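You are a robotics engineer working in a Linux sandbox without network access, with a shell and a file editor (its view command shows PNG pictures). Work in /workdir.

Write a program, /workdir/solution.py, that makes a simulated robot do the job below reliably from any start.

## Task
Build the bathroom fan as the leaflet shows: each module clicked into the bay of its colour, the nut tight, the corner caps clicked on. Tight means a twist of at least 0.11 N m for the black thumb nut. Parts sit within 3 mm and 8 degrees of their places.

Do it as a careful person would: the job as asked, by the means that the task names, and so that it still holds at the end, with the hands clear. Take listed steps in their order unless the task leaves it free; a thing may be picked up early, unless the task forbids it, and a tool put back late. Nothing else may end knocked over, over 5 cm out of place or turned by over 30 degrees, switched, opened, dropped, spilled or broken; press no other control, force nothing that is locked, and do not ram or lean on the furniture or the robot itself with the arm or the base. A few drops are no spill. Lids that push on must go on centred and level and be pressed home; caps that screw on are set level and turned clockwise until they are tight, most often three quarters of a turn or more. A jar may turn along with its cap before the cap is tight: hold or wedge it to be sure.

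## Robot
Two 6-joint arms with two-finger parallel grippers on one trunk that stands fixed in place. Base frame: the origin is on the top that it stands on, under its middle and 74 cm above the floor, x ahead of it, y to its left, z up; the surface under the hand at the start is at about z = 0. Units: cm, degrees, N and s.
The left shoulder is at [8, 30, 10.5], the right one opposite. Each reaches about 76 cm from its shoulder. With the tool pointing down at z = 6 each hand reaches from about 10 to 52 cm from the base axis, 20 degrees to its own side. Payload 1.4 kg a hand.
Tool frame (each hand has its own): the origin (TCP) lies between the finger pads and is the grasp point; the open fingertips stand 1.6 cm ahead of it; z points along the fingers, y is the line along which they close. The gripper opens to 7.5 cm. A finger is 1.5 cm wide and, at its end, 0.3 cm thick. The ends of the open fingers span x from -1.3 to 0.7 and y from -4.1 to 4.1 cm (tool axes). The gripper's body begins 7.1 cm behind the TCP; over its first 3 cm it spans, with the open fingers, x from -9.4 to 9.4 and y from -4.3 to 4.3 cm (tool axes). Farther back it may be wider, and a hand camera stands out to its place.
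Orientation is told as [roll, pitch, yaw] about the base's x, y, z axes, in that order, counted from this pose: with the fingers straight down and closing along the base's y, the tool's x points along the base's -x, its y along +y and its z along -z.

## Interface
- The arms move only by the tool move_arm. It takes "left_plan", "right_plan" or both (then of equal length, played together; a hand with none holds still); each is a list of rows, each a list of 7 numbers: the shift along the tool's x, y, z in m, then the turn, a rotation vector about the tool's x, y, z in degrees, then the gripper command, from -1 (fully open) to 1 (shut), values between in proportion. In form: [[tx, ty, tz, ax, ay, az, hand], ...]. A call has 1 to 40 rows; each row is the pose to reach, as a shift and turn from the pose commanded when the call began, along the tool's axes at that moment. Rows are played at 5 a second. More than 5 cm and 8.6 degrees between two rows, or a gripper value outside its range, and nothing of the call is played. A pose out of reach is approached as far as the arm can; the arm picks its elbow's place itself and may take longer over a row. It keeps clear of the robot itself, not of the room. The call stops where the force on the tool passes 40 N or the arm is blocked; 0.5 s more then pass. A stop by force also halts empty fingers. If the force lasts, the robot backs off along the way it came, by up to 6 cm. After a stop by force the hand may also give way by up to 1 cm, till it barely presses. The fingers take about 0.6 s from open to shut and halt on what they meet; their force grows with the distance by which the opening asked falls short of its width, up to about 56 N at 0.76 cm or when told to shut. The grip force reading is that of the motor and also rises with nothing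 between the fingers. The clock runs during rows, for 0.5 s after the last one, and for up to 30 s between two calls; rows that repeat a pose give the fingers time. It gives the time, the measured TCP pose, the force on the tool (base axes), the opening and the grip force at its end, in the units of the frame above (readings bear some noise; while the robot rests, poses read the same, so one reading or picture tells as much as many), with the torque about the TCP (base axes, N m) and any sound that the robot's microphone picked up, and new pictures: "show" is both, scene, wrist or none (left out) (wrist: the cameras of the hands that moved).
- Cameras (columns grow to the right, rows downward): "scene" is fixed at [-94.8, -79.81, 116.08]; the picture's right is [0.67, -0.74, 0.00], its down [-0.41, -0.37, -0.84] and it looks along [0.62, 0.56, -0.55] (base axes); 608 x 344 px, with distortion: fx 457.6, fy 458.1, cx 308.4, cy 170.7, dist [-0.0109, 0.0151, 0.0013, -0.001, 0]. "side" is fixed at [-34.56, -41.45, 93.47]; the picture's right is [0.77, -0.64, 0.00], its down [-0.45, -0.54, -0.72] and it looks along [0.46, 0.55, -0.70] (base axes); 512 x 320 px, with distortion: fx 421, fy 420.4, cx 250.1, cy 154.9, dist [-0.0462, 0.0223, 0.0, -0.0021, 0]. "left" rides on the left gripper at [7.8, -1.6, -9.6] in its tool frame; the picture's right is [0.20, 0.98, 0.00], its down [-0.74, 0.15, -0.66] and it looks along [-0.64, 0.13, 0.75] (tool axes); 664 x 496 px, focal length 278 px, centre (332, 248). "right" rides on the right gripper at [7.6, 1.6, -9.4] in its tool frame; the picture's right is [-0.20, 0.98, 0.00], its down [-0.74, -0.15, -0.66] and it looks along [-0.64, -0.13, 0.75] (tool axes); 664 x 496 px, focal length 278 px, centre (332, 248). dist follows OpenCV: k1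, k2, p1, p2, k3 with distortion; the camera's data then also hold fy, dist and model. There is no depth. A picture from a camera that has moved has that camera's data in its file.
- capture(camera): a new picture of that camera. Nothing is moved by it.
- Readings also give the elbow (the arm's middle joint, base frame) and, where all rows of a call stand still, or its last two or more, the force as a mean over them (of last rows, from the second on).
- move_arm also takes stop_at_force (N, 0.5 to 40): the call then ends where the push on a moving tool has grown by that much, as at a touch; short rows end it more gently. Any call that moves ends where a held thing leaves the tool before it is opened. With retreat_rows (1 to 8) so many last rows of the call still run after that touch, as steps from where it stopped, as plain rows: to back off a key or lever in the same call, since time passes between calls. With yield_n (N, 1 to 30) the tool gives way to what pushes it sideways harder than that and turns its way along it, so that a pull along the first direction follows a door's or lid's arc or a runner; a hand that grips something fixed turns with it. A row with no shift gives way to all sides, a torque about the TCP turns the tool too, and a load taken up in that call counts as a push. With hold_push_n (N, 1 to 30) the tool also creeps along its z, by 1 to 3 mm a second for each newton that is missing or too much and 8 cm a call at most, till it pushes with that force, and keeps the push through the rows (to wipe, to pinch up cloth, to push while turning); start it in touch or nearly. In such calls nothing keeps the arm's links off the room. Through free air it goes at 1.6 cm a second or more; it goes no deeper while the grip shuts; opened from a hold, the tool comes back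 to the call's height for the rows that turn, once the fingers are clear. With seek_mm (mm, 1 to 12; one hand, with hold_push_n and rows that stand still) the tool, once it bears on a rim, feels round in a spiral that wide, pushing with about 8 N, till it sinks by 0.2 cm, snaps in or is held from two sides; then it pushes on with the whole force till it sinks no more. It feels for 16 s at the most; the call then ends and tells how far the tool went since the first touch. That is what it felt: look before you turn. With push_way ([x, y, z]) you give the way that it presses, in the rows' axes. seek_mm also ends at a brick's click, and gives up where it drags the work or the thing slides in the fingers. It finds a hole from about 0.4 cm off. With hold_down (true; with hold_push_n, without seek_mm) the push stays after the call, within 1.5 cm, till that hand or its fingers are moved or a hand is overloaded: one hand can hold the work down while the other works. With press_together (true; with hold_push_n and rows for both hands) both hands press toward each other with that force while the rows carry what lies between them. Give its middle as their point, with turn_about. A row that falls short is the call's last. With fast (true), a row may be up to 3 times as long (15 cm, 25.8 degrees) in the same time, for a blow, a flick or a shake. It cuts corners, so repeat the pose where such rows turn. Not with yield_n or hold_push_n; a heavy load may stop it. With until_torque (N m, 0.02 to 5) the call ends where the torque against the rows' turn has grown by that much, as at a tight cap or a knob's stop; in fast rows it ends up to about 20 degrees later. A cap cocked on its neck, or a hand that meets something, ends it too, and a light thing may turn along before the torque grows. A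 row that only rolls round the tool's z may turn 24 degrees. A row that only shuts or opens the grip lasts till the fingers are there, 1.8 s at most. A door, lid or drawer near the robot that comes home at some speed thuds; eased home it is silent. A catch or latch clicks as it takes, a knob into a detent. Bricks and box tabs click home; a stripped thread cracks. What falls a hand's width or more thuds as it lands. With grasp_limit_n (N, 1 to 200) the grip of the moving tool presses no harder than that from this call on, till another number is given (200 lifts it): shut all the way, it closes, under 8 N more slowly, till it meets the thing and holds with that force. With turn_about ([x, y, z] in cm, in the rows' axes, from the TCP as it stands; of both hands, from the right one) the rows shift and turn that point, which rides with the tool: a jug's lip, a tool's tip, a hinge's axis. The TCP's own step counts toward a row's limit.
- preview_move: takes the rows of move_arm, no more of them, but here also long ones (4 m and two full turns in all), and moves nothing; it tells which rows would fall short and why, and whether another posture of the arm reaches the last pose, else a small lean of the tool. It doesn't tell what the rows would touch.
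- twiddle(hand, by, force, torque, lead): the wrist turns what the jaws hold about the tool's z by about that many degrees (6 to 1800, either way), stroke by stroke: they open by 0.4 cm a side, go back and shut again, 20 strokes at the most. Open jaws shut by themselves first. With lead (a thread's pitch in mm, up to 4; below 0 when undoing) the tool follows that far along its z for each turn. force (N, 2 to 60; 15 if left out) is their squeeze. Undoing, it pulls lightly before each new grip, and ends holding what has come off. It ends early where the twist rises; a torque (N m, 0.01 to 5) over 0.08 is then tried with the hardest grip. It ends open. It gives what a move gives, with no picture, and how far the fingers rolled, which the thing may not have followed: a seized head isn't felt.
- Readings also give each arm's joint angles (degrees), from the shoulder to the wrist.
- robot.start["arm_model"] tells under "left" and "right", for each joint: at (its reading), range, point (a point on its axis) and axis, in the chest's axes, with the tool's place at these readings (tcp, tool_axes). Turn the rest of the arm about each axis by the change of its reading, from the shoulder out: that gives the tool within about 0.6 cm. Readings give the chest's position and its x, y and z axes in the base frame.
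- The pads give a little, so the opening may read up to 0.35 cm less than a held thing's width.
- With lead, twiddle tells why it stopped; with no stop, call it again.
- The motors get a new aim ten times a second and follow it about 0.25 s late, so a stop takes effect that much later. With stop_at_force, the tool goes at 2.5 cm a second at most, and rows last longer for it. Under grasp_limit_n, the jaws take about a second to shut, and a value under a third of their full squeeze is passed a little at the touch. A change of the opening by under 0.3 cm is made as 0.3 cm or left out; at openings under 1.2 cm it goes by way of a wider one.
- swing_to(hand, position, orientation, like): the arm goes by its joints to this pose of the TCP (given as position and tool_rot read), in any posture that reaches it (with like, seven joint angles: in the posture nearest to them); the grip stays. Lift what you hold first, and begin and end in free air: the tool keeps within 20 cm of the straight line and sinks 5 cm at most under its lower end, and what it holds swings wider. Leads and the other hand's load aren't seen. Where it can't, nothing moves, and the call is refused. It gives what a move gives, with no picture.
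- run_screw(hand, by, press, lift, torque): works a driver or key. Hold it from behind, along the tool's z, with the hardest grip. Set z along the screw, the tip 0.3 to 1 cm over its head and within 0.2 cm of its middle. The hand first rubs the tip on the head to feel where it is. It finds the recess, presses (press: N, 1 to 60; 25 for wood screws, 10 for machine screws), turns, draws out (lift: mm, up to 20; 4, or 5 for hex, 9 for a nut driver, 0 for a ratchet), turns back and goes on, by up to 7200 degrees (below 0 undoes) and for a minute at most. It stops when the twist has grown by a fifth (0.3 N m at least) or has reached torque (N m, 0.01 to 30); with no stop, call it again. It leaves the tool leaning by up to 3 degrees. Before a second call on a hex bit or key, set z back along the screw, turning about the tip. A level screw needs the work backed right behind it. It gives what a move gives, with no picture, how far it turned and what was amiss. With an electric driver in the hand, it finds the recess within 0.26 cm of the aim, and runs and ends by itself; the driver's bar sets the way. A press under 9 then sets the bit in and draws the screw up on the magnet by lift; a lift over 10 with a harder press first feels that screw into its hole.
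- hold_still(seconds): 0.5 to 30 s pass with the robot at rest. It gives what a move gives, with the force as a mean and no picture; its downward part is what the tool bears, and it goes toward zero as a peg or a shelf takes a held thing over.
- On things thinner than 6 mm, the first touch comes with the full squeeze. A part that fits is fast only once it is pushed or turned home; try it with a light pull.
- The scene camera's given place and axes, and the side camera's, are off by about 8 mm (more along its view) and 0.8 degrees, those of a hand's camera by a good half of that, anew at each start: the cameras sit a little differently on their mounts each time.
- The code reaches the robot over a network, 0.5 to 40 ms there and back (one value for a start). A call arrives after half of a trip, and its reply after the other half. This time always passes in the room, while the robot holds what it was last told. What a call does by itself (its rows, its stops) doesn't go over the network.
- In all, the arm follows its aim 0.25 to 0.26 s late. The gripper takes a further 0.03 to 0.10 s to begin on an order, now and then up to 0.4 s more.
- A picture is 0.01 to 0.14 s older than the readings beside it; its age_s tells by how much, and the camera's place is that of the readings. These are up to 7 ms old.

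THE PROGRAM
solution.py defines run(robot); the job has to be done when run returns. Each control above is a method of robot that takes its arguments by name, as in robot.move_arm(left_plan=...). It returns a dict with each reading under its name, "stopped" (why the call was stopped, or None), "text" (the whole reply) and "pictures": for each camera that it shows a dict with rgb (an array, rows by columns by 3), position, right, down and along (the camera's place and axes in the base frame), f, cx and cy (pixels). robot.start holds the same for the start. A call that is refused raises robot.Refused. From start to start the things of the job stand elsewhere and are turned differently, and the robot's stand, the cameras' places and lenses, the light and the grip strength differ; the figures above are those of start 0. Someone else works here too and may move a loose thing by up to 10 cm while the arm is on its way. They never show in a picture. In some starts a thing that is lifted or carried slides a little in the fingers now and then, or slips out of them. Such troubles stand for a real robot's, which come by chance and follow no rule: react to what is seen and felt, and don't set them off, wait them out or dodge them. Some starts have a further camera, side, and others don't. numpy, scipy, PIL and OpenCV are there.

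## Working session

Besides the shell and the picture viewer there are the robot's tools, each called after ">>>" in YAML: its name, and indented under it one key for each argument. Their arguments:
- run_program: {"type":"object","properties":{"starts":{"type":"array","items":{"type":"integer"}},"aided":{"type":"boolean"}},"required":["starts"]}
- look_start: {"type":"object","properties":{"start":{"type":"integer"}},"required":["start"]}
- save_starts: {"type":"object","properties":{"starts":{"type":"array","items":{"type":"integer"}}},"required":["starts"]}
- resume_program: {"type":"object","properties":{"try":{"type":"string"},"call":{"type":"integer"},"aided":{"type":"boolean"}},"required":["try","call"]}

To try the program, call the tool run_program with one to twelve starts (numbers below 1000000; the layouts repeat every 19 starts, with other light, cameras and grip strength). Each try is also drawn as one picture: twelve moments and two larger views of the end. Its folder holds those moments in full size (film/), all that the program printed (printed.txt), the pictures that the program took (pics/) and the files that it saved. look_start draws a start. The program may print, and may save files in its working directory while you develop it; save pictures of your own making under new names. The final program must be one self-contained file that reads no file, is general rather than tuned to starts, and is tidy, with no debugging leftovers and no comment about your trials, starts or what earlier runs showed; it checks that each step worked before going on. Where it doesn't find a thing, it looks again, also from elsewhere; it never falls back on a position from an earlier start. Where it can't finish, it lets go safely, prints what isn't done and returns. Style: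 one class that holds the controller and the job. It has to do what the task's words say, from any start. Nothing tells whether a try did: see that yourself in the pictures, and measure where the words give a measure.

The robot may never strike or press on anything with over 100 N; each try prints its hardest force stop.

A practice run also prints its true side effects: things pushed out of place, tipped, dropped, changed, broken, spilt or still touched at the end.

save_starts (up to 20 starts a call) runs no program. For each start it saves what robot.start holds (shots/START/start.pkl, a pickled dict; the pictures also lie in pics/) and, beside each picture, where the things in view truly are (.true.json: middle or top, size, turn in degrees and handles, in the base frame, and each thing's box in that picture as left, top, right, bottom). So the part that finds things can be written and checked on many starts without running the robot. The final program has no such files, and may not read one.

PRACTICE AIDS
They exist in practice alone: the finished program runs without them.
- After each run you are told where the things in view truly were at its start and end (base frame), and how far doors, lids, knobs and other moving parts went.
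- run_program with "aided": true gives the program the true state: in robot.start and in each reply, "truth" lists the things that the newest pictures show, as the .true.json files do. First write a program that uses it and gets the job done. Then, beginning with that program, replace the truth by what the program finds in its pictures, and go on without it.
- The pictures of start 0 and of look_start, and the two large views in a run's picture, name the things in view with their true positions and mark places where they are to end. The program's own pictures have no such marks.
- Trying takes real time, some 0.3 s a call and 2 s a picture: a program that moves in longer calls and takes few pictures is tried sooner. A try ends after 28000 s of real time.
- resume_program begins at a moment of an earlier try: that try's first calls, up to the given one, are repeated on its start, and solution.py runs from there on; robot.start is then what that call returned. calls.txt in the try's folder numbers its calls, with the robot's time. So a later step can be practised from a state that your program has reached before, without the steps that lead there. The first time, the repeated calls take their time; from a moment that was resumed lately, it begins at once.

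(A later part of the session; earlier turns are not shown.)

```bash
cd /workdir; cat src/b_arm.py
```

```text
    # ------------------------------------------------------------------ the arms' geometry

    def describe_arm(self, name, number):
        start = self.robot.start
        model, chest = start["arm_model"][name], np.array(start["chest position"])
        side = 1 if name == "left" else -1
        signs = np.array([-side, 1, 1, 1, side, side])
        limits = (np.delete(model["range"], 2, 0) - np.array([0, 0, 0, 0, 90, 0])[:, None]) * signs[:, None]
        arm = Record(name=name, side=side, limits=np.sort(limits, 1), grip=-1.0, load=None,
                     base=shift(*(chest + [*model["point"][0][:2], 0]).round(1)), trim=np.zeros(6),
                     unknowns=slice(3 + number * len(ARM_DOUBT), 3 + (number + 1) * len(ARM_DOUBT)),
                     fingers=[], table_tint=None, known=False)
        picture = start["pictures"][name]
        arm.mount = np.linalg.inv(self.read_pose(arm, start)) @ self.stated_camera(picture)
        self.take_readings(arm, start)
        arm.command = arm.home = arm.parked = arm.posture
        arm.lookouts = self.lookouts(arm)
        return arm

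    @staticmethod
    def stated_camera(picture):
        pose = shift(*picture["position"])
        axes = np.transpose([picture["right"], picture["down"], picture["along"]])
        pose[:3, :3] = Rotation.from_matrix(axes).as_matrix()
        return pose

    @staticmethod
    def read_pose(arm, reply):
        roll, pitch, yaw = reply[arm.name + "_tool_rot"]
        return (shift(*reply[arm.name + "_position"]) @ turn("z", yaw) @ turn("y", pitch) @ turn("x", roll)
                @ FINGERS_DOWN)

    def take_readings(self, arm, reply):
        arm.posture = self.joints_for(np.linalg.inv(arm.base) @ self.read_pose(arm, reply))
        arm.width = reply[arm.name + "_width"]
        for sound in re.findall("snap|click|pop", reply["text"].partition("heard:")[2]):
            self.clicked = sound != "pop"

    @staticmethod
    def chain(base, angles):
        """The frames of the six joints and of the tool."""
        a = np.moveaxis(angles, -1, 0)
        frames = [base @ turn("z", a[0])]
        for step in (shift(x=2.0) @ turn("y", a[1]), shift(z=UPPER_ARM) @ turn("y", a[2]),
                     shift(FOREARM[0], 0, FOREARM[1]) @ turn("y", a[3] - 180),
                     shift(z=-WRIST) @ turn("x", a[4]), turn("z", a[5]), FINGERS_DOWN @ shift(*TOOL)):
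            frames.append(frames[-1] @ step)
        return frames

    @staticmethod
    def joints_for(pose):
        """The joint angles for tool poses told from the arm's base; NaN beyond its reach."""
        wrist = pose[..., :3, 3] - pose[..., :3, :3] @ TOOL
        bearing = np.degrees(np.arctan2(wrist[..., 1], wrist[..., 0]))
        rest = turn("z", -bearing) @ pose @ FINGERS_DOWN
        pitch = np.arctan2(rest[..., 0, 2], rest[..., 2, 2])
        out = np.hypot(wrist[..., 0], wrist[..., 1]) - 2.0 + WRIST * np.sin(pitch)
        up = wrist[..., 2] + WRIST * np.cos(pitch)
        forearm = np.hypot(*FOREARM)
        cosine = (out ** 2 + up ** 2 - UPPER_ARM ** 2 - forearm ** 2) / (2 * UPPER_ARM * forearm)
        bend = np.arccos(np.where(np.abs(cosine) < 1, cosine, np.nan))
        shoulder = np.arctan2(out, up) - np.arctan2(forearm * np.sin(bend), UPPER_ARM + forearm * cosine)
        elbow = bend + np.arctan2(-FOREARM[0], FOREARM[1])
        others = [shoulder, elbow, pitch + np.pi - shoulder - elbow, np.arcsin(np.clip(-rest[..., 1, 2], -1, 1)),
                  np.arctan2(rest[..., 1, 0], rest[..., 1, 1])]
        return np.stack([bearing, *np.degrees(others)], -1)

    @staticmethod
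    def levers(posture):
        """How far the weight hangs out from shoulder, elbow and wrist, counted from a middling posture."""
        shoulder, elbow, wrist = np.moveaxis(np.radians(np.cumsum(posture[..., 1:4], -1)), -1, 0)
        hand, forearm = np.sin(wrist), np.sin(elbow - 0.24) - 1
        return np.stack([np.sin(shoulder) + 0.7 * forearm + 0.2 * hand, forearm + 0.3 * hand, hand], -1)

    def true_base(self, arm):
        return twisted(arm.base, np.r_[self.estimate[arm.unknowns][:5], 0])

    def joint_errors(self, arm, posture):
        known = self.estimate[arm.unknowns]
        errors = np.zeros_like(posture) + known[5:11]
        errors[..., 1:4] += known[11:14] * self.levers(posture)
        return errors

    def frames(self, arm, posture):
        """Where the joints and the tool truly are at these readings."""
        return self.chain(self.true_base(arm), posture + self.joint_errors(arm, posture))

    def tool(self, arm, posture=None):
        return self.frames(arm, arm.posture if posture is None else posture)[-1]

    def true_mount(self, arm):
        return twisted(arm.mount, self.estimate[arm.unknowns][14:])

    def posture_for(self, arm, pose):
        angles = self.joints_for(np.linalg.inv(self.true_base(arm)) @ pose)
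        return angles - self.joint_errors(arm, angles - self.joint_errors(arm, angles))

    @staticmethod
    def leeway(arm, posture):
        """The least angle by which a joint stays off its end."""
        spare = np.minimum(posture - arm.limits[:, 0], arm.limits[:, 1] - posture).min(-1)
        return np.nan_to_num(spare, nan=-90.0)

    def jacobian(self, arm, posture, point):
        frames = self.frames(arm, posture)[:6]
        axes = [frame[:3, k] for frame, k in zip(frames, (2, 1, 1, 1, 0, 2))]
        return hinge_twists(axes, np.array([frame[:3, 3] for frame in frames]), point)

    def bearing(self, arm, point):
        return np.degrees(np.arctan2(point[1] - arm.base[1, 3], point[0] - arm.base[0, 3]))

    def other(self, arm):
        return self.arms[self.arms[0] is arm]

    # ------------------------------------------------------------------ moving

    def play(self, arm, postures, look=False):
        """Sends the arm through the postures, one a row, and gives the last reply."""
        postures = np.array(postures)
        while len(postures):
            rows = np.linalg.inv(self.chain(arm.base, arm.command)[-1]) @ self.chain(arm.base, postures[:40])[-1]
            spins = Rotation.from_matrix(rows[:, :3, :3]).as_rotvec(degrees=True)
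            count = max(1, int(np.cumprod(np.linalg.norm(spins, axis=1) < 100).sum()))
            plan = np.c_[rows[:, :3, 3] / 100, spins, np.full(len(rows), arm.grip)][:count]
            last = count == len(postures)
            reply = self.robot.move_arm(**{arm.name + "_plan": plan.tolist()},
                                        show="wrist" if look and last else "none")
            self.take_readings(arm, reply)
            arm.command, postures = postures[count - 1], postures[count:]
            if reply["stopped"] or "out of reach" in reply["text"]:
                self.realign(arm, reply)
                break
        reply["halted"] = bool(reply["stopped"]) or "out of reach" in reply["text"]
        return reply

    def realign(self, arm, reply):
        """Makes the commanded pose known again, as the pose that the arm is in."""
        arm.command = arm.posture
        if "commanded pose is now the measured" not in reply["text"]:
            try:
                self.take_readings(arm, self.robot.swing_to(
                    hand=arm.name, position=reply[arm.name + "_position"],
                    orientation=reply[arm.name + "_tool_rot"], like=reply[arm.name + "_joint angles"]))
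            except self.robot.Refused:
                pass

    def in_rows(self, arm, path, stride=4.0):
        """The path through these postures cut into rows of at most that stride (one, or one for each leg)."""
        path = np.array(path)
        poses = self.chain(arm.base, path)[-1]
        far = np.linalg.norm(np.diff(poses[:, :3, 3], axis=0), axis=1)
        spin = np.degrees(Rotation.from_matrix(poses[1:, :3, :3] @ np.swapaxes(poses[:-1, :3, :3], 1, 2)).magnitude())
        swing = np.abs(np.diff(path, axis=0)).max(1)
        time = np.r_[0, np.cumsum(np.max([far, spin * 0.58, swing * 0.45], 0) / stride + 1e-6)]
        marks = np.linspace(0, time[-1], int(np.ceil(time[-1])) + 1)[1:]
        return list(np.stack([np.interp(marks, time, joint) for joint in path.T], 1))

    def straight(self, arm, start, end):
        """Postures along the straight line between two postures' tool poses."""
        first = self.tool(arm, start)
        twist = twist_between(first, self.tool(arm, end))
        path = self.posture_for(arm, np.array([twisted(first, twist * k) for k in np.linspace(0, 1, 9)]))
        path = np.where(np.isnan(path), np.linspace(start, end, 9), path)
        return self.within_limits(arm, path)

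    @staticmethod
    def within_limits(arm, postures):
        return np.clip(postures, arm.limits[:, 0] + 2.2, arm.limits[:, 1] - 2.2)

    def quiver(self, arm, posture, point):
        """A small rocking about a point that stirs every joint, and so frees it of its friction."""
        jacobian = self.jacobian(arm, posture, point)
        options = np.array([(1, *signs) for signs in itertools.product((1, -1), repeat=5)]) * [.8, 1, 1, 1, 1, 1]
        best = options[np.argmin(np.linalg.norm(options @ jacobian[:3].T, axis=1))]
        return best - np.linalg.pinv(jacobian[:3]) @ jacobian[:3] @ best

    def glide(self, arm, pose, stride=1.5, rocks=0, look=False):
        """Takes the tool straight to a pose; with rocks, it dies down there so that friction leaves no error."""
        goal = self.posture_for(arm, pose)
        if self.leeway(arm, goal) < -3:
            raise self.Setback("a pose is out of reach")
        goal = self.within_limits(arm, goal + arm.trim)
        rows = self.in_rows(arm, [arm.command, *self.straight(arm, arm.command, goal)], stride)
        quiver = self.quiver(arm, goal, pose[:3, 3] + pose[:3, 2])
        rows += [goal + quiver * 1.4 * (1 - k / rocks) * (-1) ** k for k in range(rocks)] + [goal]
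        reply = self.play(arm, self.within_limits(arm, np.array(rows)), look)
        if rocks and not reply["halted"]:
            lag = goal - arm.posture
            if np.abs(lag).max() < 1.2:
                arm.trim += 0.5 * (lag - arm.trim)
        return reply

    def set_opening(self, arm, width):
        arm.grip = float(np.clip(1 - 2 * width / FULL_OPENING, -1, 1))
        return self.play(arm, [arm.command] * 2)

    # ------------------------------------------------------------------ keeping clear

    def obstacles(self, without=()):
        """Rows of (x, y, heading, half x, half y, radius, top) for all that is known to stand on the table."""
        rows = MAST + [(*self.true_base(arm)[:2, 3], 0, *size) for arm in self.arms for size in ((3.6, 10, 0, 0.3), (0, 0, 3.8, 5))]
        for thing in self.parts + [self.housing]:
            if thing.pose is not None and not any(thing is other for other in without):
                for x, y, *size, top in BLOCKS[thing.kind]:
                    centre = thing.pose @ [x, y, top, 1]
                    rows.append((*centre[:2], heading(thing.pose), *size, centre[2]))
        return np.array(rows)

    @staticmethod
    def block_distance(blocks, points):
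        x, y, angle, half_x, half_y, radius, top = blocks.T.astype(np.float32)
        points = points.astype(np.float32)
        dx, dy = points[..., :1] - x, points[..., 1:2] - y
        cos, sin = np.cos(np.radians(angle)), np.sin(np.radians(angle))
        u, v = np.abs(dx * cos + dy * sin) - half_x, np.abs(dy * cos - dx * sin) - half_y
        beside = np.hypot(np.maximum(u, 0), np.maximum(v, 0)) + np.minimum(np.maximum(u, v), 0) - radius
        above = points[..., 2:] - top
        outside = np.hypot(np.maximum(beside, 0), np.maximum(above, 0))
        return (outside + np.minimum(np.maximum(beside, above), 0)).min(-1)

    @staticmethod
    def balls_on(frames, balls):
        """Where balls are that ride on these frames."""
        return np.concatenate([carried(frames[int(ball[0])], ball[None, 1:4]) for ball in balls], -2)

    @staticmethod
    def ball_distance(centres, sizes, points):
        return (np.linalg.norm(points[..., None, :] - centres[..., None, :, :], axis=-1) - sizes).min(-1)

    @staticmethod
    def hand_balls(arm, width):
        """Balls that cover the fingers and then the rest of the hand; the camera's is the last."""
        finger = FINGER_BALLS + [0, width / 2, 0, 0]
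        return np.vstack([finger, finger * [1, -1, 1, 1], HAND_BALLS, np.r_[arm.mount[:3, 3] - 1.1 * arm.mount[:3, 2], CAMERA_SIZE]])

    def elbow_room(self, arm, postures, width):
        """For each posture, how far it is from where the robot would hold the arm back from itself."""
        partner, hand = self.other(arm), self.hand_balls(arm, width)
        frames, partner_frames = self.chain(arm.base, postures), self.chain(partner.base, partner.parked)
        centres = np.concatenate([carried(frames[-1], hand[:, :3]), self.balls_on(frames, LINK_BALLS[5:])], 1)
        sizes = np.r_[hand[:, 3] - np.r_[[0] * 2 * len(FINGER_BALLS), [0.4] * len(HAND_BALLS), 1.5], LINK_BALLS[5:, 4] - 0.2]
        standing = np.vstack(
            [FOOT_BALLS, np.c_[self.balls_on(partner_frames, ROOT_BALLS), ROOT_BALLS[:, 4]],
             np.c_[self.balls_on(partner_frames, LINK_BALLS[4:]), LINK_BALLS[4:, 4] + 2],
             np.c_[carried(partner_frames[-1], np.array([[-4.4, 0, -11], [-1, 0, -3.5], [7, 0, -10]])), [8.5, 8.5, 6.5]]]
            + [BASE_BALLS + np.r_[each.base[:3, 3], 0] for each in self.arms])
        room = self.ball_distance(standing[:, :3], standing[:, 3], centres) - sizes
        own = self.ball_distance(self.balls_on(frames, ROOT_BALLS), ROOT_BALLS[:, 4], centres) - sizes
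        return np.minimum(room.min(1), np.delete(own, len(hand), 1).min(1))

    @staticmethod
    def load_points(kind):
        """Points on the outside of a held part."""
        points = np.vstack([block_corners(block) for block in BLOCKS[kind]])
        if kind == "grille":
            return np.vstack([points, np.stack(grid(span(8, 1.2), span(8, 1.2), [0.0]), 1)])
        return points[::3] if len(points) > 8 else points

    def clearance(self, arm, postures, width, without=(), load=None):
        """For each posture, the room that the fingers have, the rest of the arm, and all of it with its load.

        "wary" is the room left if the unexplored parts of the table were sheer walls.
        """
        frames, on_tool = self.frames(arm, postures), self.hand_balls(arm, width)
        held = np.zeros((0, 3)) if load is None else carried(load.pose, self.load_points(load.part.kind))
        centres = np.concatenate([carried(frames[-1], np.vstack([held, on_tool[:, :3]])), self.balls_on(frames, LINK_BALLS)], 1)
        sizes = np.r_[np.zeros(len(held)), on_tool[:, 3], LINK_BALLS[:, 4]]
        sheer, sloped = self.unexplored_distance(centres)
        room = np.minimum(self.block_distance(self.obstacles(without), centres), sloped)
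        if self.housing.pose is not None:
            in_well = WELL - np.linalg.norm(centres[..., :2] - self.housing.pose[:2, 3], axis=-1)
            inside = (in_well > 0) & (centres[..., 2] < PLATE + 1)
            room[inside] = np.hypot(in_well, np.maximum(centres[..., 2] - PLATE, 0))[inside]
        body = len(held) + 2 * len(FINGER_BALLS)
        off_all, own = np.minimum(room, centres[..., 2]) - sizes, self.elbow_room(arm, postures, width)
        return Record(fingers=(room - sizes)[:, len(held):body].min(1), body=off_all[:, body:].min(1), own=own,
                      all=np.minimum(off_all.min(1), own + 0.3), wary=(sheer - sizes).min(1))

    def in_plane(self, arm, out, up, least_tilt):
        """Shoulder, elbow and wrist angles for a TCP so far out and up, the hand tilted forward as need be."""
        tilts = np.asarray(least_tilt)[..., None] + np.arange(0, 75, 3)
        postures = self.joints_for(shift(np.asarray(out)[..., None], 0, np.asarray(up)[..., None] - arm.base[2, 3])
                                   @ turn("y", -tilts) @ FINGERS_DOWN)
        postures[np.abs(postures[..., 0]) > 1] = np.nan
        first = np.argmax(self.leeway(arm, postures) > 5, -1)
        return np.take_along_axis(postures, first[..., None, None], -2)[..., 0, 1:4]

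    def raised(self, arm, posture, height, reach):
        """A posture like that one with the hand at least so high and at most so far out."""
        out, _, up = self.chain(shift(z=arm.base[2, 3]), posture * [0, 1, 1, 1, 0, 0])[-1][:3, 3]
        bends = self.in_plane(arm, min(out, reach), max(up, height), (180 - posture[1:4].sum()) / 2)
        result = np.r_[posture[0], bends, posture[4:]]
        return result if self.leeway(arm, result) > 0 else posture

    def route(self, arm, goal):
        """The clearest of the short ways to a posture, in fine steps, and the room at each step."""
        start, best = arm.command, None
        width = max(arm.width, FULL_OPENING * (1 - arm.grip) / 2)
        without = [arm.load.part] if arm.load else []
        ways = [[]]
        for reach, height in itertools.product((99, 36, 26), (8, 12, 16, 21, 27, 34)):
            first, last = (self.raised(arm, end, height, reach) for end in (start, goal))
            if reach == 99:
                ways.append([first, last])
            else:
                ways.append([self.raised(arm, start, height, 99), first, last, self.raised(arm, goal, height, 99)])
        for vias in ways:
            corners = [start, *vias, goal]
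            path = np.vstack([np.linspace(a, b, 2 + int(np.abs(b - a).max() / 1.8))
                              for a, b in zip(corners, corners[1:])])
            room = self.clearance(arm, path, width, without, arm.load)
            gone = np.r_[0, np.cumsum(np.abs(np.diff(path, axis=0)).max(1))]
            cost = gone[-1]
            for have, weight in ((room.all, 500), (room.wary, 12)):
                wanted = np.minimum(2.0, np.minimum(have[0] + 0.12 * gone, have[-1] + 0.12 * (gone[-1] - gone)))
                cost += weight * np.max(wanted - have)
            safe = room.all.min() > min(0.5, room.all[0] - 0.25, room.all[-1] - 0.25)
            if safe and (best is None or cost < best.cost):
                best = Record(cost=cost, path=path, room=room.all)
                if cost < gone[-1] + 20:
                    break
        return best

    def allowed(self, arm, postures):
        """Whether the robot's own check lets the arm through these postures."""
        postures = np.array(postures)[np.unique(np.linspace(0, len(postures) - 1, 40).round().astype(int))]
        rows = np.linalg.inv(self.chain(arm.base, arm.command)[-1]) @ self.chain(arm.base, postures)[-1]
        spins = Rotation.from_matrix(rows[:, :3, :3]).as_rotvec(degrees=True)
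        for last, spin in zip(spins, spins[1:]):
            if np.linalg.norm(spin - last) > 200:
                spin *= 1 - 360 / np.linalg.norm(spin)
        plan = np.c_[rows[:, :3, 3] / 100, spins, np.full(len(rows), arm.grip)]
        try:
            return "fall short" not in self.robot.preview_move(**{arm.name + "_plan": plan.tolist()})["text"]
        except self.robot.Refused:
            return True

    def travel(self, arm, goal, then=(), look=False):
        """Goes to a posture if a clear way leads there and on through the postures "then"; else gives None."""
        way = self.route(arm, goal)
        if way is None:
            return None
        rows = self.in_rows(arm, way.path, np.clip(0.6 + 0.8 * way.room[1:], 1.4, 4.0)) + [goal]
        if not self.allowed(arm, rows + list(then)):
            return None
        reply = self.play(arm, rows, look)
        if reply["halted"]:
            raise self.Setback("the arm was stopped on its way")
        return reply

    def tuck(self, arm):
        """Draws an arm up and in, and as far to its own side as the table is known to be clear."""
        postures = np.array([np.r_[arm.home[0] + arm.side * aside, self.in_plane(arm, out, 31.0, 0.0), 0, 0]
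                             for aside, out in ((90, 20.0), (60, 23.0), (45, 20.0), (30, 19.0), (15, 19.0), (0, 23.0))])
        clear = self.clearance(arm, postures, FULL_OPENING).wary > 2
        for posture in np.vstack([postures[clear], postures[-1:]]):
            if np.abs(posture - arm.command).max() < 1 or self.travel(arm, posture):
                break
        arm.parked = arm.command

    def engage(self, arm):
        """Makes room for an arm's work."""
        self.tuck(self.other(arm))
        self.worker = arm
```

```bash
cd /workdir; cat src/e_find.py src/d_chart.py; cat dev/aid.py dev/main.py dev/job.py
```

```text
    # ------------------------------------------------------------------ choosing views

    def lookouts(self, arm, count=24000):
        """A wide choice of postures to take pictures from."""
        low, high = [-140, 14, 7, -12, -25, -110], [140, 54, 36, 35, 25, 110]
        bearing, out, up, tilt, lean, roll = np.random.default_rng(0).uniform(low, high, (count, 6)).T
        bends = np.tile(self.in_plane(arm, *(values[:count // 24] for values in (out, up, tilt))), (24, 1))
        postures = np.c_[bearing, bends, lean, roll]
        return postures[self.leeway(arm, postures) > 4]

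    def in_free_view(self, arm, postures, points):
        """For each posture, which of the points the camera sees past the open hand, and from how far."""
        tool = self.tool(arm, postures)
        eye = (tool @ self.true_mount(arm))[:, None, :3, 3]
        rays = np.float32(points - eye) @ np.float32(tool[:, :3, :3])
        ahead, aside = (np.degrees(np.arctan2(sign * rays[..., k], rays[..., 2])) for k, sign in ((0, -1), (1, arm.side)))
        free = (ahead > 4) & (aside > -38) & (aside < 42) & ((ahead < 33) | (ahead < 50) & (np.abs(aside - 8) < 14))
        distance = np.linalg.norm(rays, axis=-1)
        return free & (eye[..., 2] - points[..., 2] > 0.55 * distance), distance

    def vagueness(self, arm):
        """How far the hand may be from where it is believed to be."""
        return 2.0 / (1 + sum(sighting.view.arm is arm for sighting in self.sightings))

    def safest(self, arm, postures):
        """Those of the postures, not looked from before, that keep clear of all, or else nearest to the known."""
        for survey in self.surveys:
            if survey.arm is arm:
                postures = postures[np.abs(postures - survey.posture).max(1) > 12]
        if not len(postures):
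            return postures
        room = self.clearance(arm, postures, FULL_OPENING)
        wary = np.where(room.all > 2 + self.vagueness(arm), room.wary, -np.inf)
        return postures[wary > min(1.5, max(np.sort(wary)[-12:][0], -12))]

    def view_from(self, arm, postures):
        """Takes a picture from the first of the postures that the arm can get to; None if there is none."""
        self.engage(arm)
        if arm.grip > -1:
            self.set_opening(arm, FULL_OPENING)
        for posture in postures[:8]:
            reply = self.travel(arm, posture, look=True)
            if reply is not None:
                return self.view_of(arm, reply)
        return None

    def facing(self, arm, point, nearest, farthest):
        """Safe postures from which the camera sees a point from so far, past what stands on the table."""
        free, distance = self.in_free_view(arm, arm.lookouts, point[None])
        postures = arm.lookouts[(free & (distance > nearest) & (distance < farthest))[:, 0]][:900]
        eyes = (self.tool(arm, postures) @ self.true_mount(arm))[:, None, :3, 3]
        lines = point + (eyes - point) * np.linspace(0.25, 0.9, 10)[:, None]
        trunk = np.array([(*arm.base[:2, 3], 0, 0, 0, 4.6, 30.0)])
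        return self.safest(arm, postures[self.block_distance(np.vstack([self.obstacles(), trunk]), lines).min(1) > 1.5])

    def arms_near(self, point):
        """The arms, the one that is handier for that point first."""
        return sorted(self.arms, key=lambda arm: max(np.linalg.norm(arm.base[:2, 3] - point[:2]), 42) - 6 * (arm is self.worker))

    def explore(self):
        """Takes the picture that shows most of what is still worth a look; None if nothing is."""
        from_table = cv2.distanceTransform(np.uint8(~self.table), cv2.DIST_L2, 3)
        worth = self.curiosity * np.where(self.table, 0.1, np.exp(-from_table / 8))
        if self.housing.pose is not None:
            worth *= np.exp(-np.linalg.norm(CHART - self.housing.pose[:2, 3], axis=2) / 40)
        points = np.dstack([CHART, 0 * worth])
        worth = cv2.blur(worth * (self.block_distance(self.obstacles(), points) > 0), (3, 3))[1::3, 1::3]
        points, worth = points[1::3, 1::3][worth > 1e-3], worth[worth > 1e-3]
        options = []
        for arm in self.arms:
            postures = self.safest(arm, arm.lookouts[len(self.surveys) % 7::7])
            free, distance = self.in_free_view(arm, postures, points)
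            gains = (free & (distance < 44)) @ worth * (1 if arm is self.worker else 0.25)
            gains /= 1 + np.abs(postures - arm.posture).max(1, initial=0) / 300
            options.append((gains.max(initial=0), arm, postures[np.argsort(-gains)]))
        for gain, arm, postures in sorted(options, key=lambda option: -option[0]):
            view = self.view_from(arm, postures) if gain > 0.03 else None
            if view:
                return view
        return None

    def take_in(self, view):
        """Charts what a view shows, and looks for the parts in it."""
        self.chart(view)
        free, distance = self.in_free_view(view.arm, view.posture[None], np.dstack([CHART, 0 * self.table]).reshape(-1, 3))
        near = (distance < 48).reshape(self.table.shape)
        self.curiosity[near & free.reshape(near.shape)] *= 0.3
        self.curiosity[near & (self.overhead(view, view.table, 0, 4) > 0.7)] *= 0.2
        if self.sightings:
            self.notice(view)

    # ------------------------------------------------------------------ finding the housing

    def spot_bays(self, view, heights=(-3.0, 0.0, 3.0)):
        """The likeliest poses of the housing, judged by the colours of its bays."""
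        found = []
        for height in heights:
            image = cv2.blur(self.overhead(view, view.rgb, PLATE + height, 2), (2, 2))
            colours = image / (cv2.dilate(image, np.ones((9, 9))) + 10)
            likeness = {name: np.maximum(1 - np.linalg.norm(colours - np.float32(colour), axis=2) / 0.5, 0)
                        * (0.3 if name == "black" else 1) * image.any(2) for name, colour in BAY_COLOURS.items()}
            for yaw in range(0, 360, 6):
                places = carried(turn("z", yaw), np.array([[*BAYS[name], 0] for name in likeness]))[:, :2]
                score = sum(np.roll(layer, -np.round(place / (2 * CELL)).astype(int), (0, 1))
                            for layer, place in zip(likeness.values(), places))
                best = np.array(np.unravel_index(np.argmax(score), score.shape))
                found.append((score.max(), shift(*(MAP_CORNER + (best - 0.5) * 2 * CELL), height) @ turn("z", yaw)))
        return sorted(found, key=lambda entry: -entry[0])[:3]

    def find_housing(self, views):
        """Goes to look where these views suggest the housing, then all over, till a hand's camera has it."""
        hints = sorted((self.spot_bays(view, [0.0])[0] for view in views), key=lambda hint: -hint[0])
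        places = [pose[:3, 3] + [0, 0, PLATE] for score, pose in hints[:2] if score > 0.9]
        for attempt in range(24):
            view = None
            if attempt < 2 * len(places):
                place = places[attempt // 2]
                arm = self.arms_near(place)[0]
                postures = self.facing(arm, place, 22, 36)
                view = self.view_from(arm, postures[np.argsort(np.abs(postures - arm.posture).max(1))])
            view = view or self.explore()
            if view is None:
                break
            self.measure_fingers(view)
            found = self.sight_housing(view)
            self.take_in(view)
            if found:
                return
        raise self.Stuck("the housing wasn't found")

    def learn_arm(self, arm, count=6):
        """Views the housing, once for all, from the postures that tell the most about the arm's errors."""
        for _ in range(0 if arm.known else count):
            self.engage(arm)
            postures, worth = self.facing(arm, self.housing.pose[:3, 3] + [0, 0, PLATE + 1], 14, 34)[:200], []
            for posture in postures:
                view = self.placed(Record(arm=arm, posture=posture))
                noise = self.sensitivity(view, self.housing.pose[:3, 3])[1] + np.diag([0.03] * 3 + [0.15] * 3) ** 2
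                doubt = self.doubt_about(view, self.housing, self.housing.pose)
                worth.append(np.linalg.slogdet(doubt + noise)[1] - np.linalg.slogdet(noise)[1]
                             - np.abs(posture - arm.posture).max() / 100)
            view = self.view_from(arm, postures[np.argsort(worth)[::-1]])
            if view is None:
                break
            self.measure_fingers(view)
            self.sight_housing(view)
            self.take_in(view)
        arm.known = True

    # ------------------------------------------------------------------ finding the parts

    def spot_parts(self, view):
        return []

    def sight_part(self, view, part, slack, yaws=(0,)):
        """Looks for a loose part within about so far of its pose, turned by these yaws; gives the fit or None."""
        slope, play = self.sensitivity(view, part.pose[:3, 3])
        doubt = np.diag(slope @ self.covariance @ slope.T + play)
        doubt = np.diag(np.r_[slack ** 2, slack ** 2, doubt[2:5], min(12 * slack, 12) ** 2])
        standing = shift(z=-part.pose[2, 3]) @ upright(part.pose)
        fits = [fit for fit in (self.match(view, part, standing @ turn("z", yaw), doubt) for yaw in yaws) if fit]
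        fit = max(fits, key=lambda fit: fit.quality, default=None)
        if fit and part.kind == "motor" and len(yaws) > 1:
            fit = self.match(view, part, self.turned_to_lugs(view, fit.pose), doubt * np.diag([0.1, 0.1, 1, 1, 1, 0.1]))
        return fit if fit and fit.quality > 0.6 else None

    def place_part(self, part, fit):
        relative = np.linalg.solve(fit.view.camera, fit.pose)
        self.calibrate(fit, part)
        part.pose = upright(self.placed(fit.view).camera @ relative)

    def missing(self, kind):
        return [part for part in self.parts if part.kind == kind and part.pose is None]

    def notice(self, view):
        """Forgets the parts whose places are bare, and follows up what looks like a missing one."""
        for part in self.parts:
            if part.pose is not None and not part.fitted:
                pixels = self.pixels(view, carried(part.pose, arc([0, 0, 0.7], 1.5 * self.vagueness(view.arm), 8)[:, :3]))
                if self.in_frame(view, pixels).all() and self.sample(view.table, pixels).min() > 0.9:
                    self.lose(part, part.pose)
        for lead in self.spot_parts(view):
            twin = next((old for old in self.leads if old.kind == lead.kind
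                         and np.linalg.norm(old.pose[:2, 3] - lead.pose[:2, 3]) < 2.5), None)
            if twin is None:
                self.leads.append(lead)
            else:
                twin.pose, twin.score, lead = lead.pose, max(twin.score, lead.score), twin
            if self.missing(lead.kind) and np.linalg.norm(lead.pose[:3, 3] - view.camera[:3, 3]) < 27 + 12 * (lead.kind == "grille"):
                shape = KINDS[lead.kind]
                fit = self.sight_part(view, lead, 0.9, np.arange(0, 360 / shape.folds, 90 if lead.kind == "motor" else 30))
                if fit and fit.quality > 0.7 and fit.share > 0.7:
                    self.place_part(self.missing(lead.kind)[0], fit)
            self.leads = [lead for lead in self.leads if self.block_distance(self.obstacles(), lead.pose[None, :3, 3])[0] > 0.3]

    def lose(self, part, last_pose):
        """Gives a part up as missing, and has the search begin around where it was."""
        part.pose = None
        self.curiosity += 0.2 + 30 * np.exp(-(np.linalg.norm(CHART - last_pose[:2, 3], axis=2) / 12) ** 2)

    def locate(self, parts, patience):
        """Looks around, in at most so many pictures, till these parts are found; tells whether they are."""
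        for _ in range(patience):
            kinds = {part.kind for part in parts if part.pose is None}
            if not kinds:
                break
            leads, view = [lead for lead in self.leads if lead.kind in kinds and lead.score > 0.2], None
            if leads:
                lead = max(leads, key=lambda lead: lead.score)
                lead.score *= 0.5
                point = lead.pose[:3, 3] + [0, 0, 1]
                for arm in self.arms_near(point):
                    postures = self.facing(arm, point, *((22, 34) if lead.kind == "grille" else (14, 24)))
                    view = view or self.view_from(arm, postures[np.argsort(np.abs(postures - arm.posture).max(1))])
            else:
                view = self.explore()
                if view is None:
                    break
            if view is not None:
                self.take_in(view)
        return all(part.pose is not None for part in parts)
    # ------------------------------------------------------------------ charting the table

    def overhead(self, view, layers, height, step=1):
        """A picture, or layers made from it, as it falls on the map at that height; zero outside of it."""
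        size = step * CELL
        to_world = np.array([[0, size, MAP_CORNER[0]], [size, 0, MAP_CORNER[1]], [0, 0, height], [0, 0, 1]])
        lens = np.array([[view.f, 0, view.centre[0]], [0, view.f, view.centre[1]], [0, 0, 1]])
        mapping = lens @ np.linalg.inv(view.camera)[:3] @ to_world
        rows, columns = np.indices([count // step for count in MAP_SHAPE], np.float32)
        x, y, depth = np.float32(mapping[:, 0, None, None] * columns + mapping[:, 1, None, None] * rows
                                 + mapping[:, 2, None, None])
        x[depth < 1] = -1e4
        return cv2.remap(layers, x / np.maximum(depth, 1), y / np.maximum(depth, 1), cv2.INTER_LINEAR)

    def on_chart(self, layer, points):
        return self.sample(np.float32(layer), (points[..., :2] - MAP_CORNER)[..., ::-1])

    def past_hand(self, view):
        """Which pixels of a view don't show the hand or its load."""
        clear = np.ones(view.rgb.shape[:2], np.uint8)
        solids = self.hand_solids(view.width) if view.arm else []
        if view.arm and view.load:
            solids += [carried(view.load.pose, block_corners(block)) for block in BLOCKS[view.load.part.kind]]
        for corners in solids:
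            outline = np.clip(self.pixels(view, carried(view.tool, corners)), -1e4, 1e4).astype(np.int32)
            cv2.fillConvexPoly(clear, cv2.convexHull(outline), 0)
        return cv2.erode(clear, disc(5)) > 0

    def find_table(self, view):
        """Notes in a view which pixels show bare table: smooth patches of the tint that known table has."""
        view.tints = cv2.transform(np.log(cv2.GaussianBlur(view.rgb, (0, 0), 1.0) + 6), TINTS)
        view.clear = self.past_hand(view)
        slopes = np.dstack([cv2.Sobel(view.tints, -1, k, 1 - k, scale=1 / 8) * np.float32([1, 2, 3]) for k in (0, 1)])
        rows, columns = np.indices(view.clear.shape)
        rays = np.dstack([columns - view.centre[0], rows - view.centre[1], 0 * rows + view.f]) @ view.camera[:3, :3].T
        rays /= np.linalg.norm(rays, axis=2, keepdims=True)
        ground = view.camera[:3, 3] - rays * view.camera[2, 3] / np.minimum(rays[..., 2:], -0.35)
        smooth = view.clear & (np.linalg.norm(slopes, axis=2) < 0.045) & (rays[..., 2] < -0.35)
        known = self.on_chart(self.table, ground) > 0.9 if view.arm else np.linalg.norm(ground - [16, 0, 0], axis=2) < 24
        known &= smooth & (np.abs(view.tints[..., 1] - 0.19) < 0.11)
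        tint = np.median(view.tints[known], 0) if known.sum() > 500 else None
        if view.arm:
            if known.sum() > 15000 or view.arm.table_tint is None:
                view.arm.table_tint = tint
            tint = view.arm.table_tint
        view.table, view.table_tint = np.zeros(smooth.shape, np.float32), tint
        if tint is not None:
            bright, green, warm = np.moveaxis(view.tints - tint, 2, 0)
            alike = (smooth & (bright > -1.3) & (green + 0.25 * np.maximum(bright, 0) > -0.06) & (green < 0.2)
                     & (view.tints[..., 1] > 0.04) & (np.abs(warm) < 0.04 + np.maximum(green, 0)))
            _, patches = cv2.connectedComponents(cv2.morphologyEx(np.uint8(alike), cv2.MORPH_OPEN, disc(2)), connectivity=4)
            sizes, overlaps, greens = (np.bincount(patches.ravel(), layer.ravel()) for layer in (alike, known, view.tints[..., 1]))
            good = (overlaps > np.clip(0.25 * sizes, 60, 2500)) | (sizes > view.f) & (greens > max(tint[1] - 0.025, 0.12) * sizes)
            view.table = np.float32(good[patches] & (patches > 0))

    def chart(self, view=None):
        """Adds a view, and works out how far it is from each place to what may stand above each level."""
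        if view is not None:
            self.find_table(view)
            self.surveys.append(Record(**{**vars(view), "rgb": None, "image": None, "tints": None}))
        blocked = np.ones((len(LEVELS),) + CHART.shape[:2], np.uint8)
        for survey in self.surveys:
            blur = self.vagueness(self.placed(survey).arm) if survey.arm else 0.015 * survey.camera[2, 3] + 1
            for k, level in enumerate(LEVELS):
                if level < survey.camera[2, 3] - 4:
                    blocked[k:] &= 1 - cv2.erode(np.uint8(self.overhead(survey, survey.table, level, 4) > 0.7), disc(blur))
        self.table = blocked[0] == 0
        blocked &= self.block_distance(self.obstacles(), np.dstack([CHART, 0 * self.table])) > 1.5
        for arm in self.arms:
            blocked[2:] &= np.linalg.norm(CHART - arm.base[:2, 3], axis=2) > 15
        self.margins = []
        for layer, least in zip(blocked, (0, 1.5, 3.5, 3.5)):
            layer = cv2.morphologyEx(layer, cv2.MORPH_OPEN, disc(least))
            outside, inside = (cv2.distanceTransform(mask, cv2.DIST_L2, 5) for mask in (1 - layer, layer))
            self.margins.append(np.where(layer, 0.5 - inside, outside - 0.5))

    def unexplored_distance(self, points):
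        """How far points are from the unexplored parts, taken as sheer walls and as slopes like the leaflet's."""
        beside = [self.on_chart(margin, points) for margin in self.margins]
        height = points[..., 2]
        sheer = np.min([np.where((aside > 0) & (height > top), np.hypot(aside, height - top), np.maximum(aside, height - top))
                        for aside, top in zip(beside[1:], LEVELS[2:] + (np.inf,))], 0)
        return sheer, np.max([sheer, height - TALLEST, (height + 1.4 * beside[2]) / 1.72], 0)
class Aided(FanBuilder):
    cheat = True

    def spot_parts(self, view):
        if not self.cheat:
            return super().spot_parts(view)
        leads = []
        for t in view.truth or []:
            kind = NAMES.get(t['name'])
            if kind in KINDS and t['foot_top_z'][0] < 0.5:
                h = self.robot.housing0
                pose = self.housing.pose @ np.linalg.inv(shift(*h['centre'][:2]) @ turn('z', h['yaw'])) @ shift(*t['centre'][:2])
                pose = shift(*pose[:2, 3])
                px = self.pixels(view, pose[None, :3, 3])
                if self.in_frame(view, px, 10).all() and self.sample(np.float32(view.clear), px)[0] > 0.9 and np.linalg.norm(pose[:3, 3] - view.camera[:3, 3]) < 48:
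                    leads.append(Record(kind=kind, pose=pose, score=1.0, fitted=False))
        return [l for l in leads if self.block_distance(self.obstacles(), l.pose[None, :3, 3])[0] > 0.3]

    def view_of(self, arm, reply):
        view = super().view_of(arm, reply)
        view.n = self.robot.n
        view.truth = reply.get('truth')
        jpg = cv2.imencode('.png', view.rgb.astype(np.uint8))[1]
        self.kept = getattr(self, 'kept', []) + [Record(**{**vars(view), 'image': None, 'rgb': None, 'png': jpg, 'load': view.load and Record(**vars(view.load)), 'survey': False})]
        return view

    def take_in(self, view):
        self.kept[-1].survey = True
        print('#%d survey %s' % (view.n, view.arm.name), view.posture.round(), 'cam', view.camera[:3, 3].round(), 'miss', [p.kind for p in self.parts if p.pose is None])
        super().take_in(view)

    def measure_fingers(self, view):
        fit = super().measure_fingers(view)
        if fit:
            print('#%d fingers q %.2f' % (view.n, fit.quality), view.arm.fingers[-1][0] if view.arm.fingers else None)
        return fit

    def match(self, view, thing, expected, doubt):
        fit = super().match(view, thing, expected, doubt)
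        if fit:
            tw = twist_between(expected, fit.pose)
            print('#%d %s q%.2f n%d off %s %s' % (view.n, thing.kind, fit.quality, fit.count, ' '.join('%.2f' % x for x in tw[:3]), ' '.join('%.1f' % x for x in tw[3:])))
        else:
            print('#%d %s q0.00 not in view' % (view.n, thing.kind))
        return fit

    def place_part(self, part, fit):
        new = part.pose is None
        super().place_part(part, fit)
        t = self.robot.true(part.kind)
        if new and t and self.robot.housing0:
            h = self.robot.housing0
            p = shift(*h['centre'][:2]) @ turn('z', h['yaw']) @ np.linalg.inv(self.housing.pose) @ part.pose
            t = min(t, key=lambda t: np.linalg.norm(p[:2, 3] - t['centre'][:2]))
            fold = 360 / KINDS[part.kind].folds
            print('   FOUND %s q%.2f err' % (part.kind, fit.quality), p[:2, 3] - t['centre'][:2], 'z %.2f' % p[2, 3], 'yaw err %.1f' % ((heading(p) - t['yaw'] + fold / 2) % fold - fold / 2) if fold > 40 else '')

    def push(self, arm, pose, force, rocks=6, **kw):
        kw['look'] = rocks > 0 and self.watch
        self.last_push = super().push(arm, pose, force, rocks, **kw)
        return self.last_push
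    watch = False

    def bear(self, arm, goal, height, force, **motion):
        h = super().bear(arm, goal, height, force, **motion)
        t = self.robot.true(arm.load.part.kind)
        t = min(t, key=lambda t: np.linalg.norm(goal[:3, 3] - t['centre'])) if t else None
        here = twist_between(np.eye(4), np.linalg.solve(goal, self.tool(arm) @ arm.load.pose))
        print('#%d   bear %s h%.2f F%d c%.1f -> Fz %.0f at' % (self.robot.n, arm.load.part.kind, height, force, motion.get('circle', 0), self.last_push[arm.name + '_force'][2]), here[:3], t and ('true h %.1f' % (t['foot_top_z'][0] - KINDS[arm.load.part.kind].seat), t['yaw'], t['tilt']))
        return h

    def pick(self, part, way):
        print('#%d ===== pick %s %s cost %.1f tilt %.0f w %.1f t=%.0f' % (self.robot.n, part.kind, way.arm.name, way.cost, 180 - slant(way.grasp), way.width, self.robot.clock), part.pose[:2, 3], '->', way.goal[:3, 3])
        return super().pick(part, way)

    def watch_load(self, arm, reply, *a):
        old = arm.load.pose
        view = super().watch_load(arm, reply, *a)
        tw = twist_between(old, arm.load.pose)
        if not a and (np.abs(tw[:3]).max() > 0.1 or np.abs(tw[3:]).max() > 2):
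            print('#%d SLIDE %s' % (view.n, arm.load.part.kind), tw)
        return view

    def feel_rim(self, arm, target, rim):
        old = arm.load.pose
        super().feel_rim(arm, target, rim)
        print('#%d   rim correction' % self.robot.n, twist_between(old, arm.load.pose)[:3])

    def dump(self, name='state.pkl'):
        d = {k: v for k, v in vars(self).items() if k != 'robot'}
        d['surveys'] = [Record(**{**vars(s), 'table': np.uint8(s.table), 'clear': None}) for s in self.surveys]
        pickle.dump(d, open(name, 'wb'))

    def note(self, *a):
        print('#%d' % self.robot.n, *a)
def run(robot):
    import contextlib, sys
    spy = Spy(robot)
    with open('dev.txt', 'w') as f, contextlib.redirect_stdout(f):
        try:
            b = Aided(spy)
            main(b, spy)
        except Exception:
            traceback.print_exc(file=sys.stdout)
    spy.save()
    b.dump()
    print(''.join(open('dev.txt').readlines()[-1:])[-200:])
def main(b, spy):
    try:
        b.build()
        print('DONE t=%.0f' % spy.clock)
    except b.Stuck as e:
        print('STUCK', e)
```

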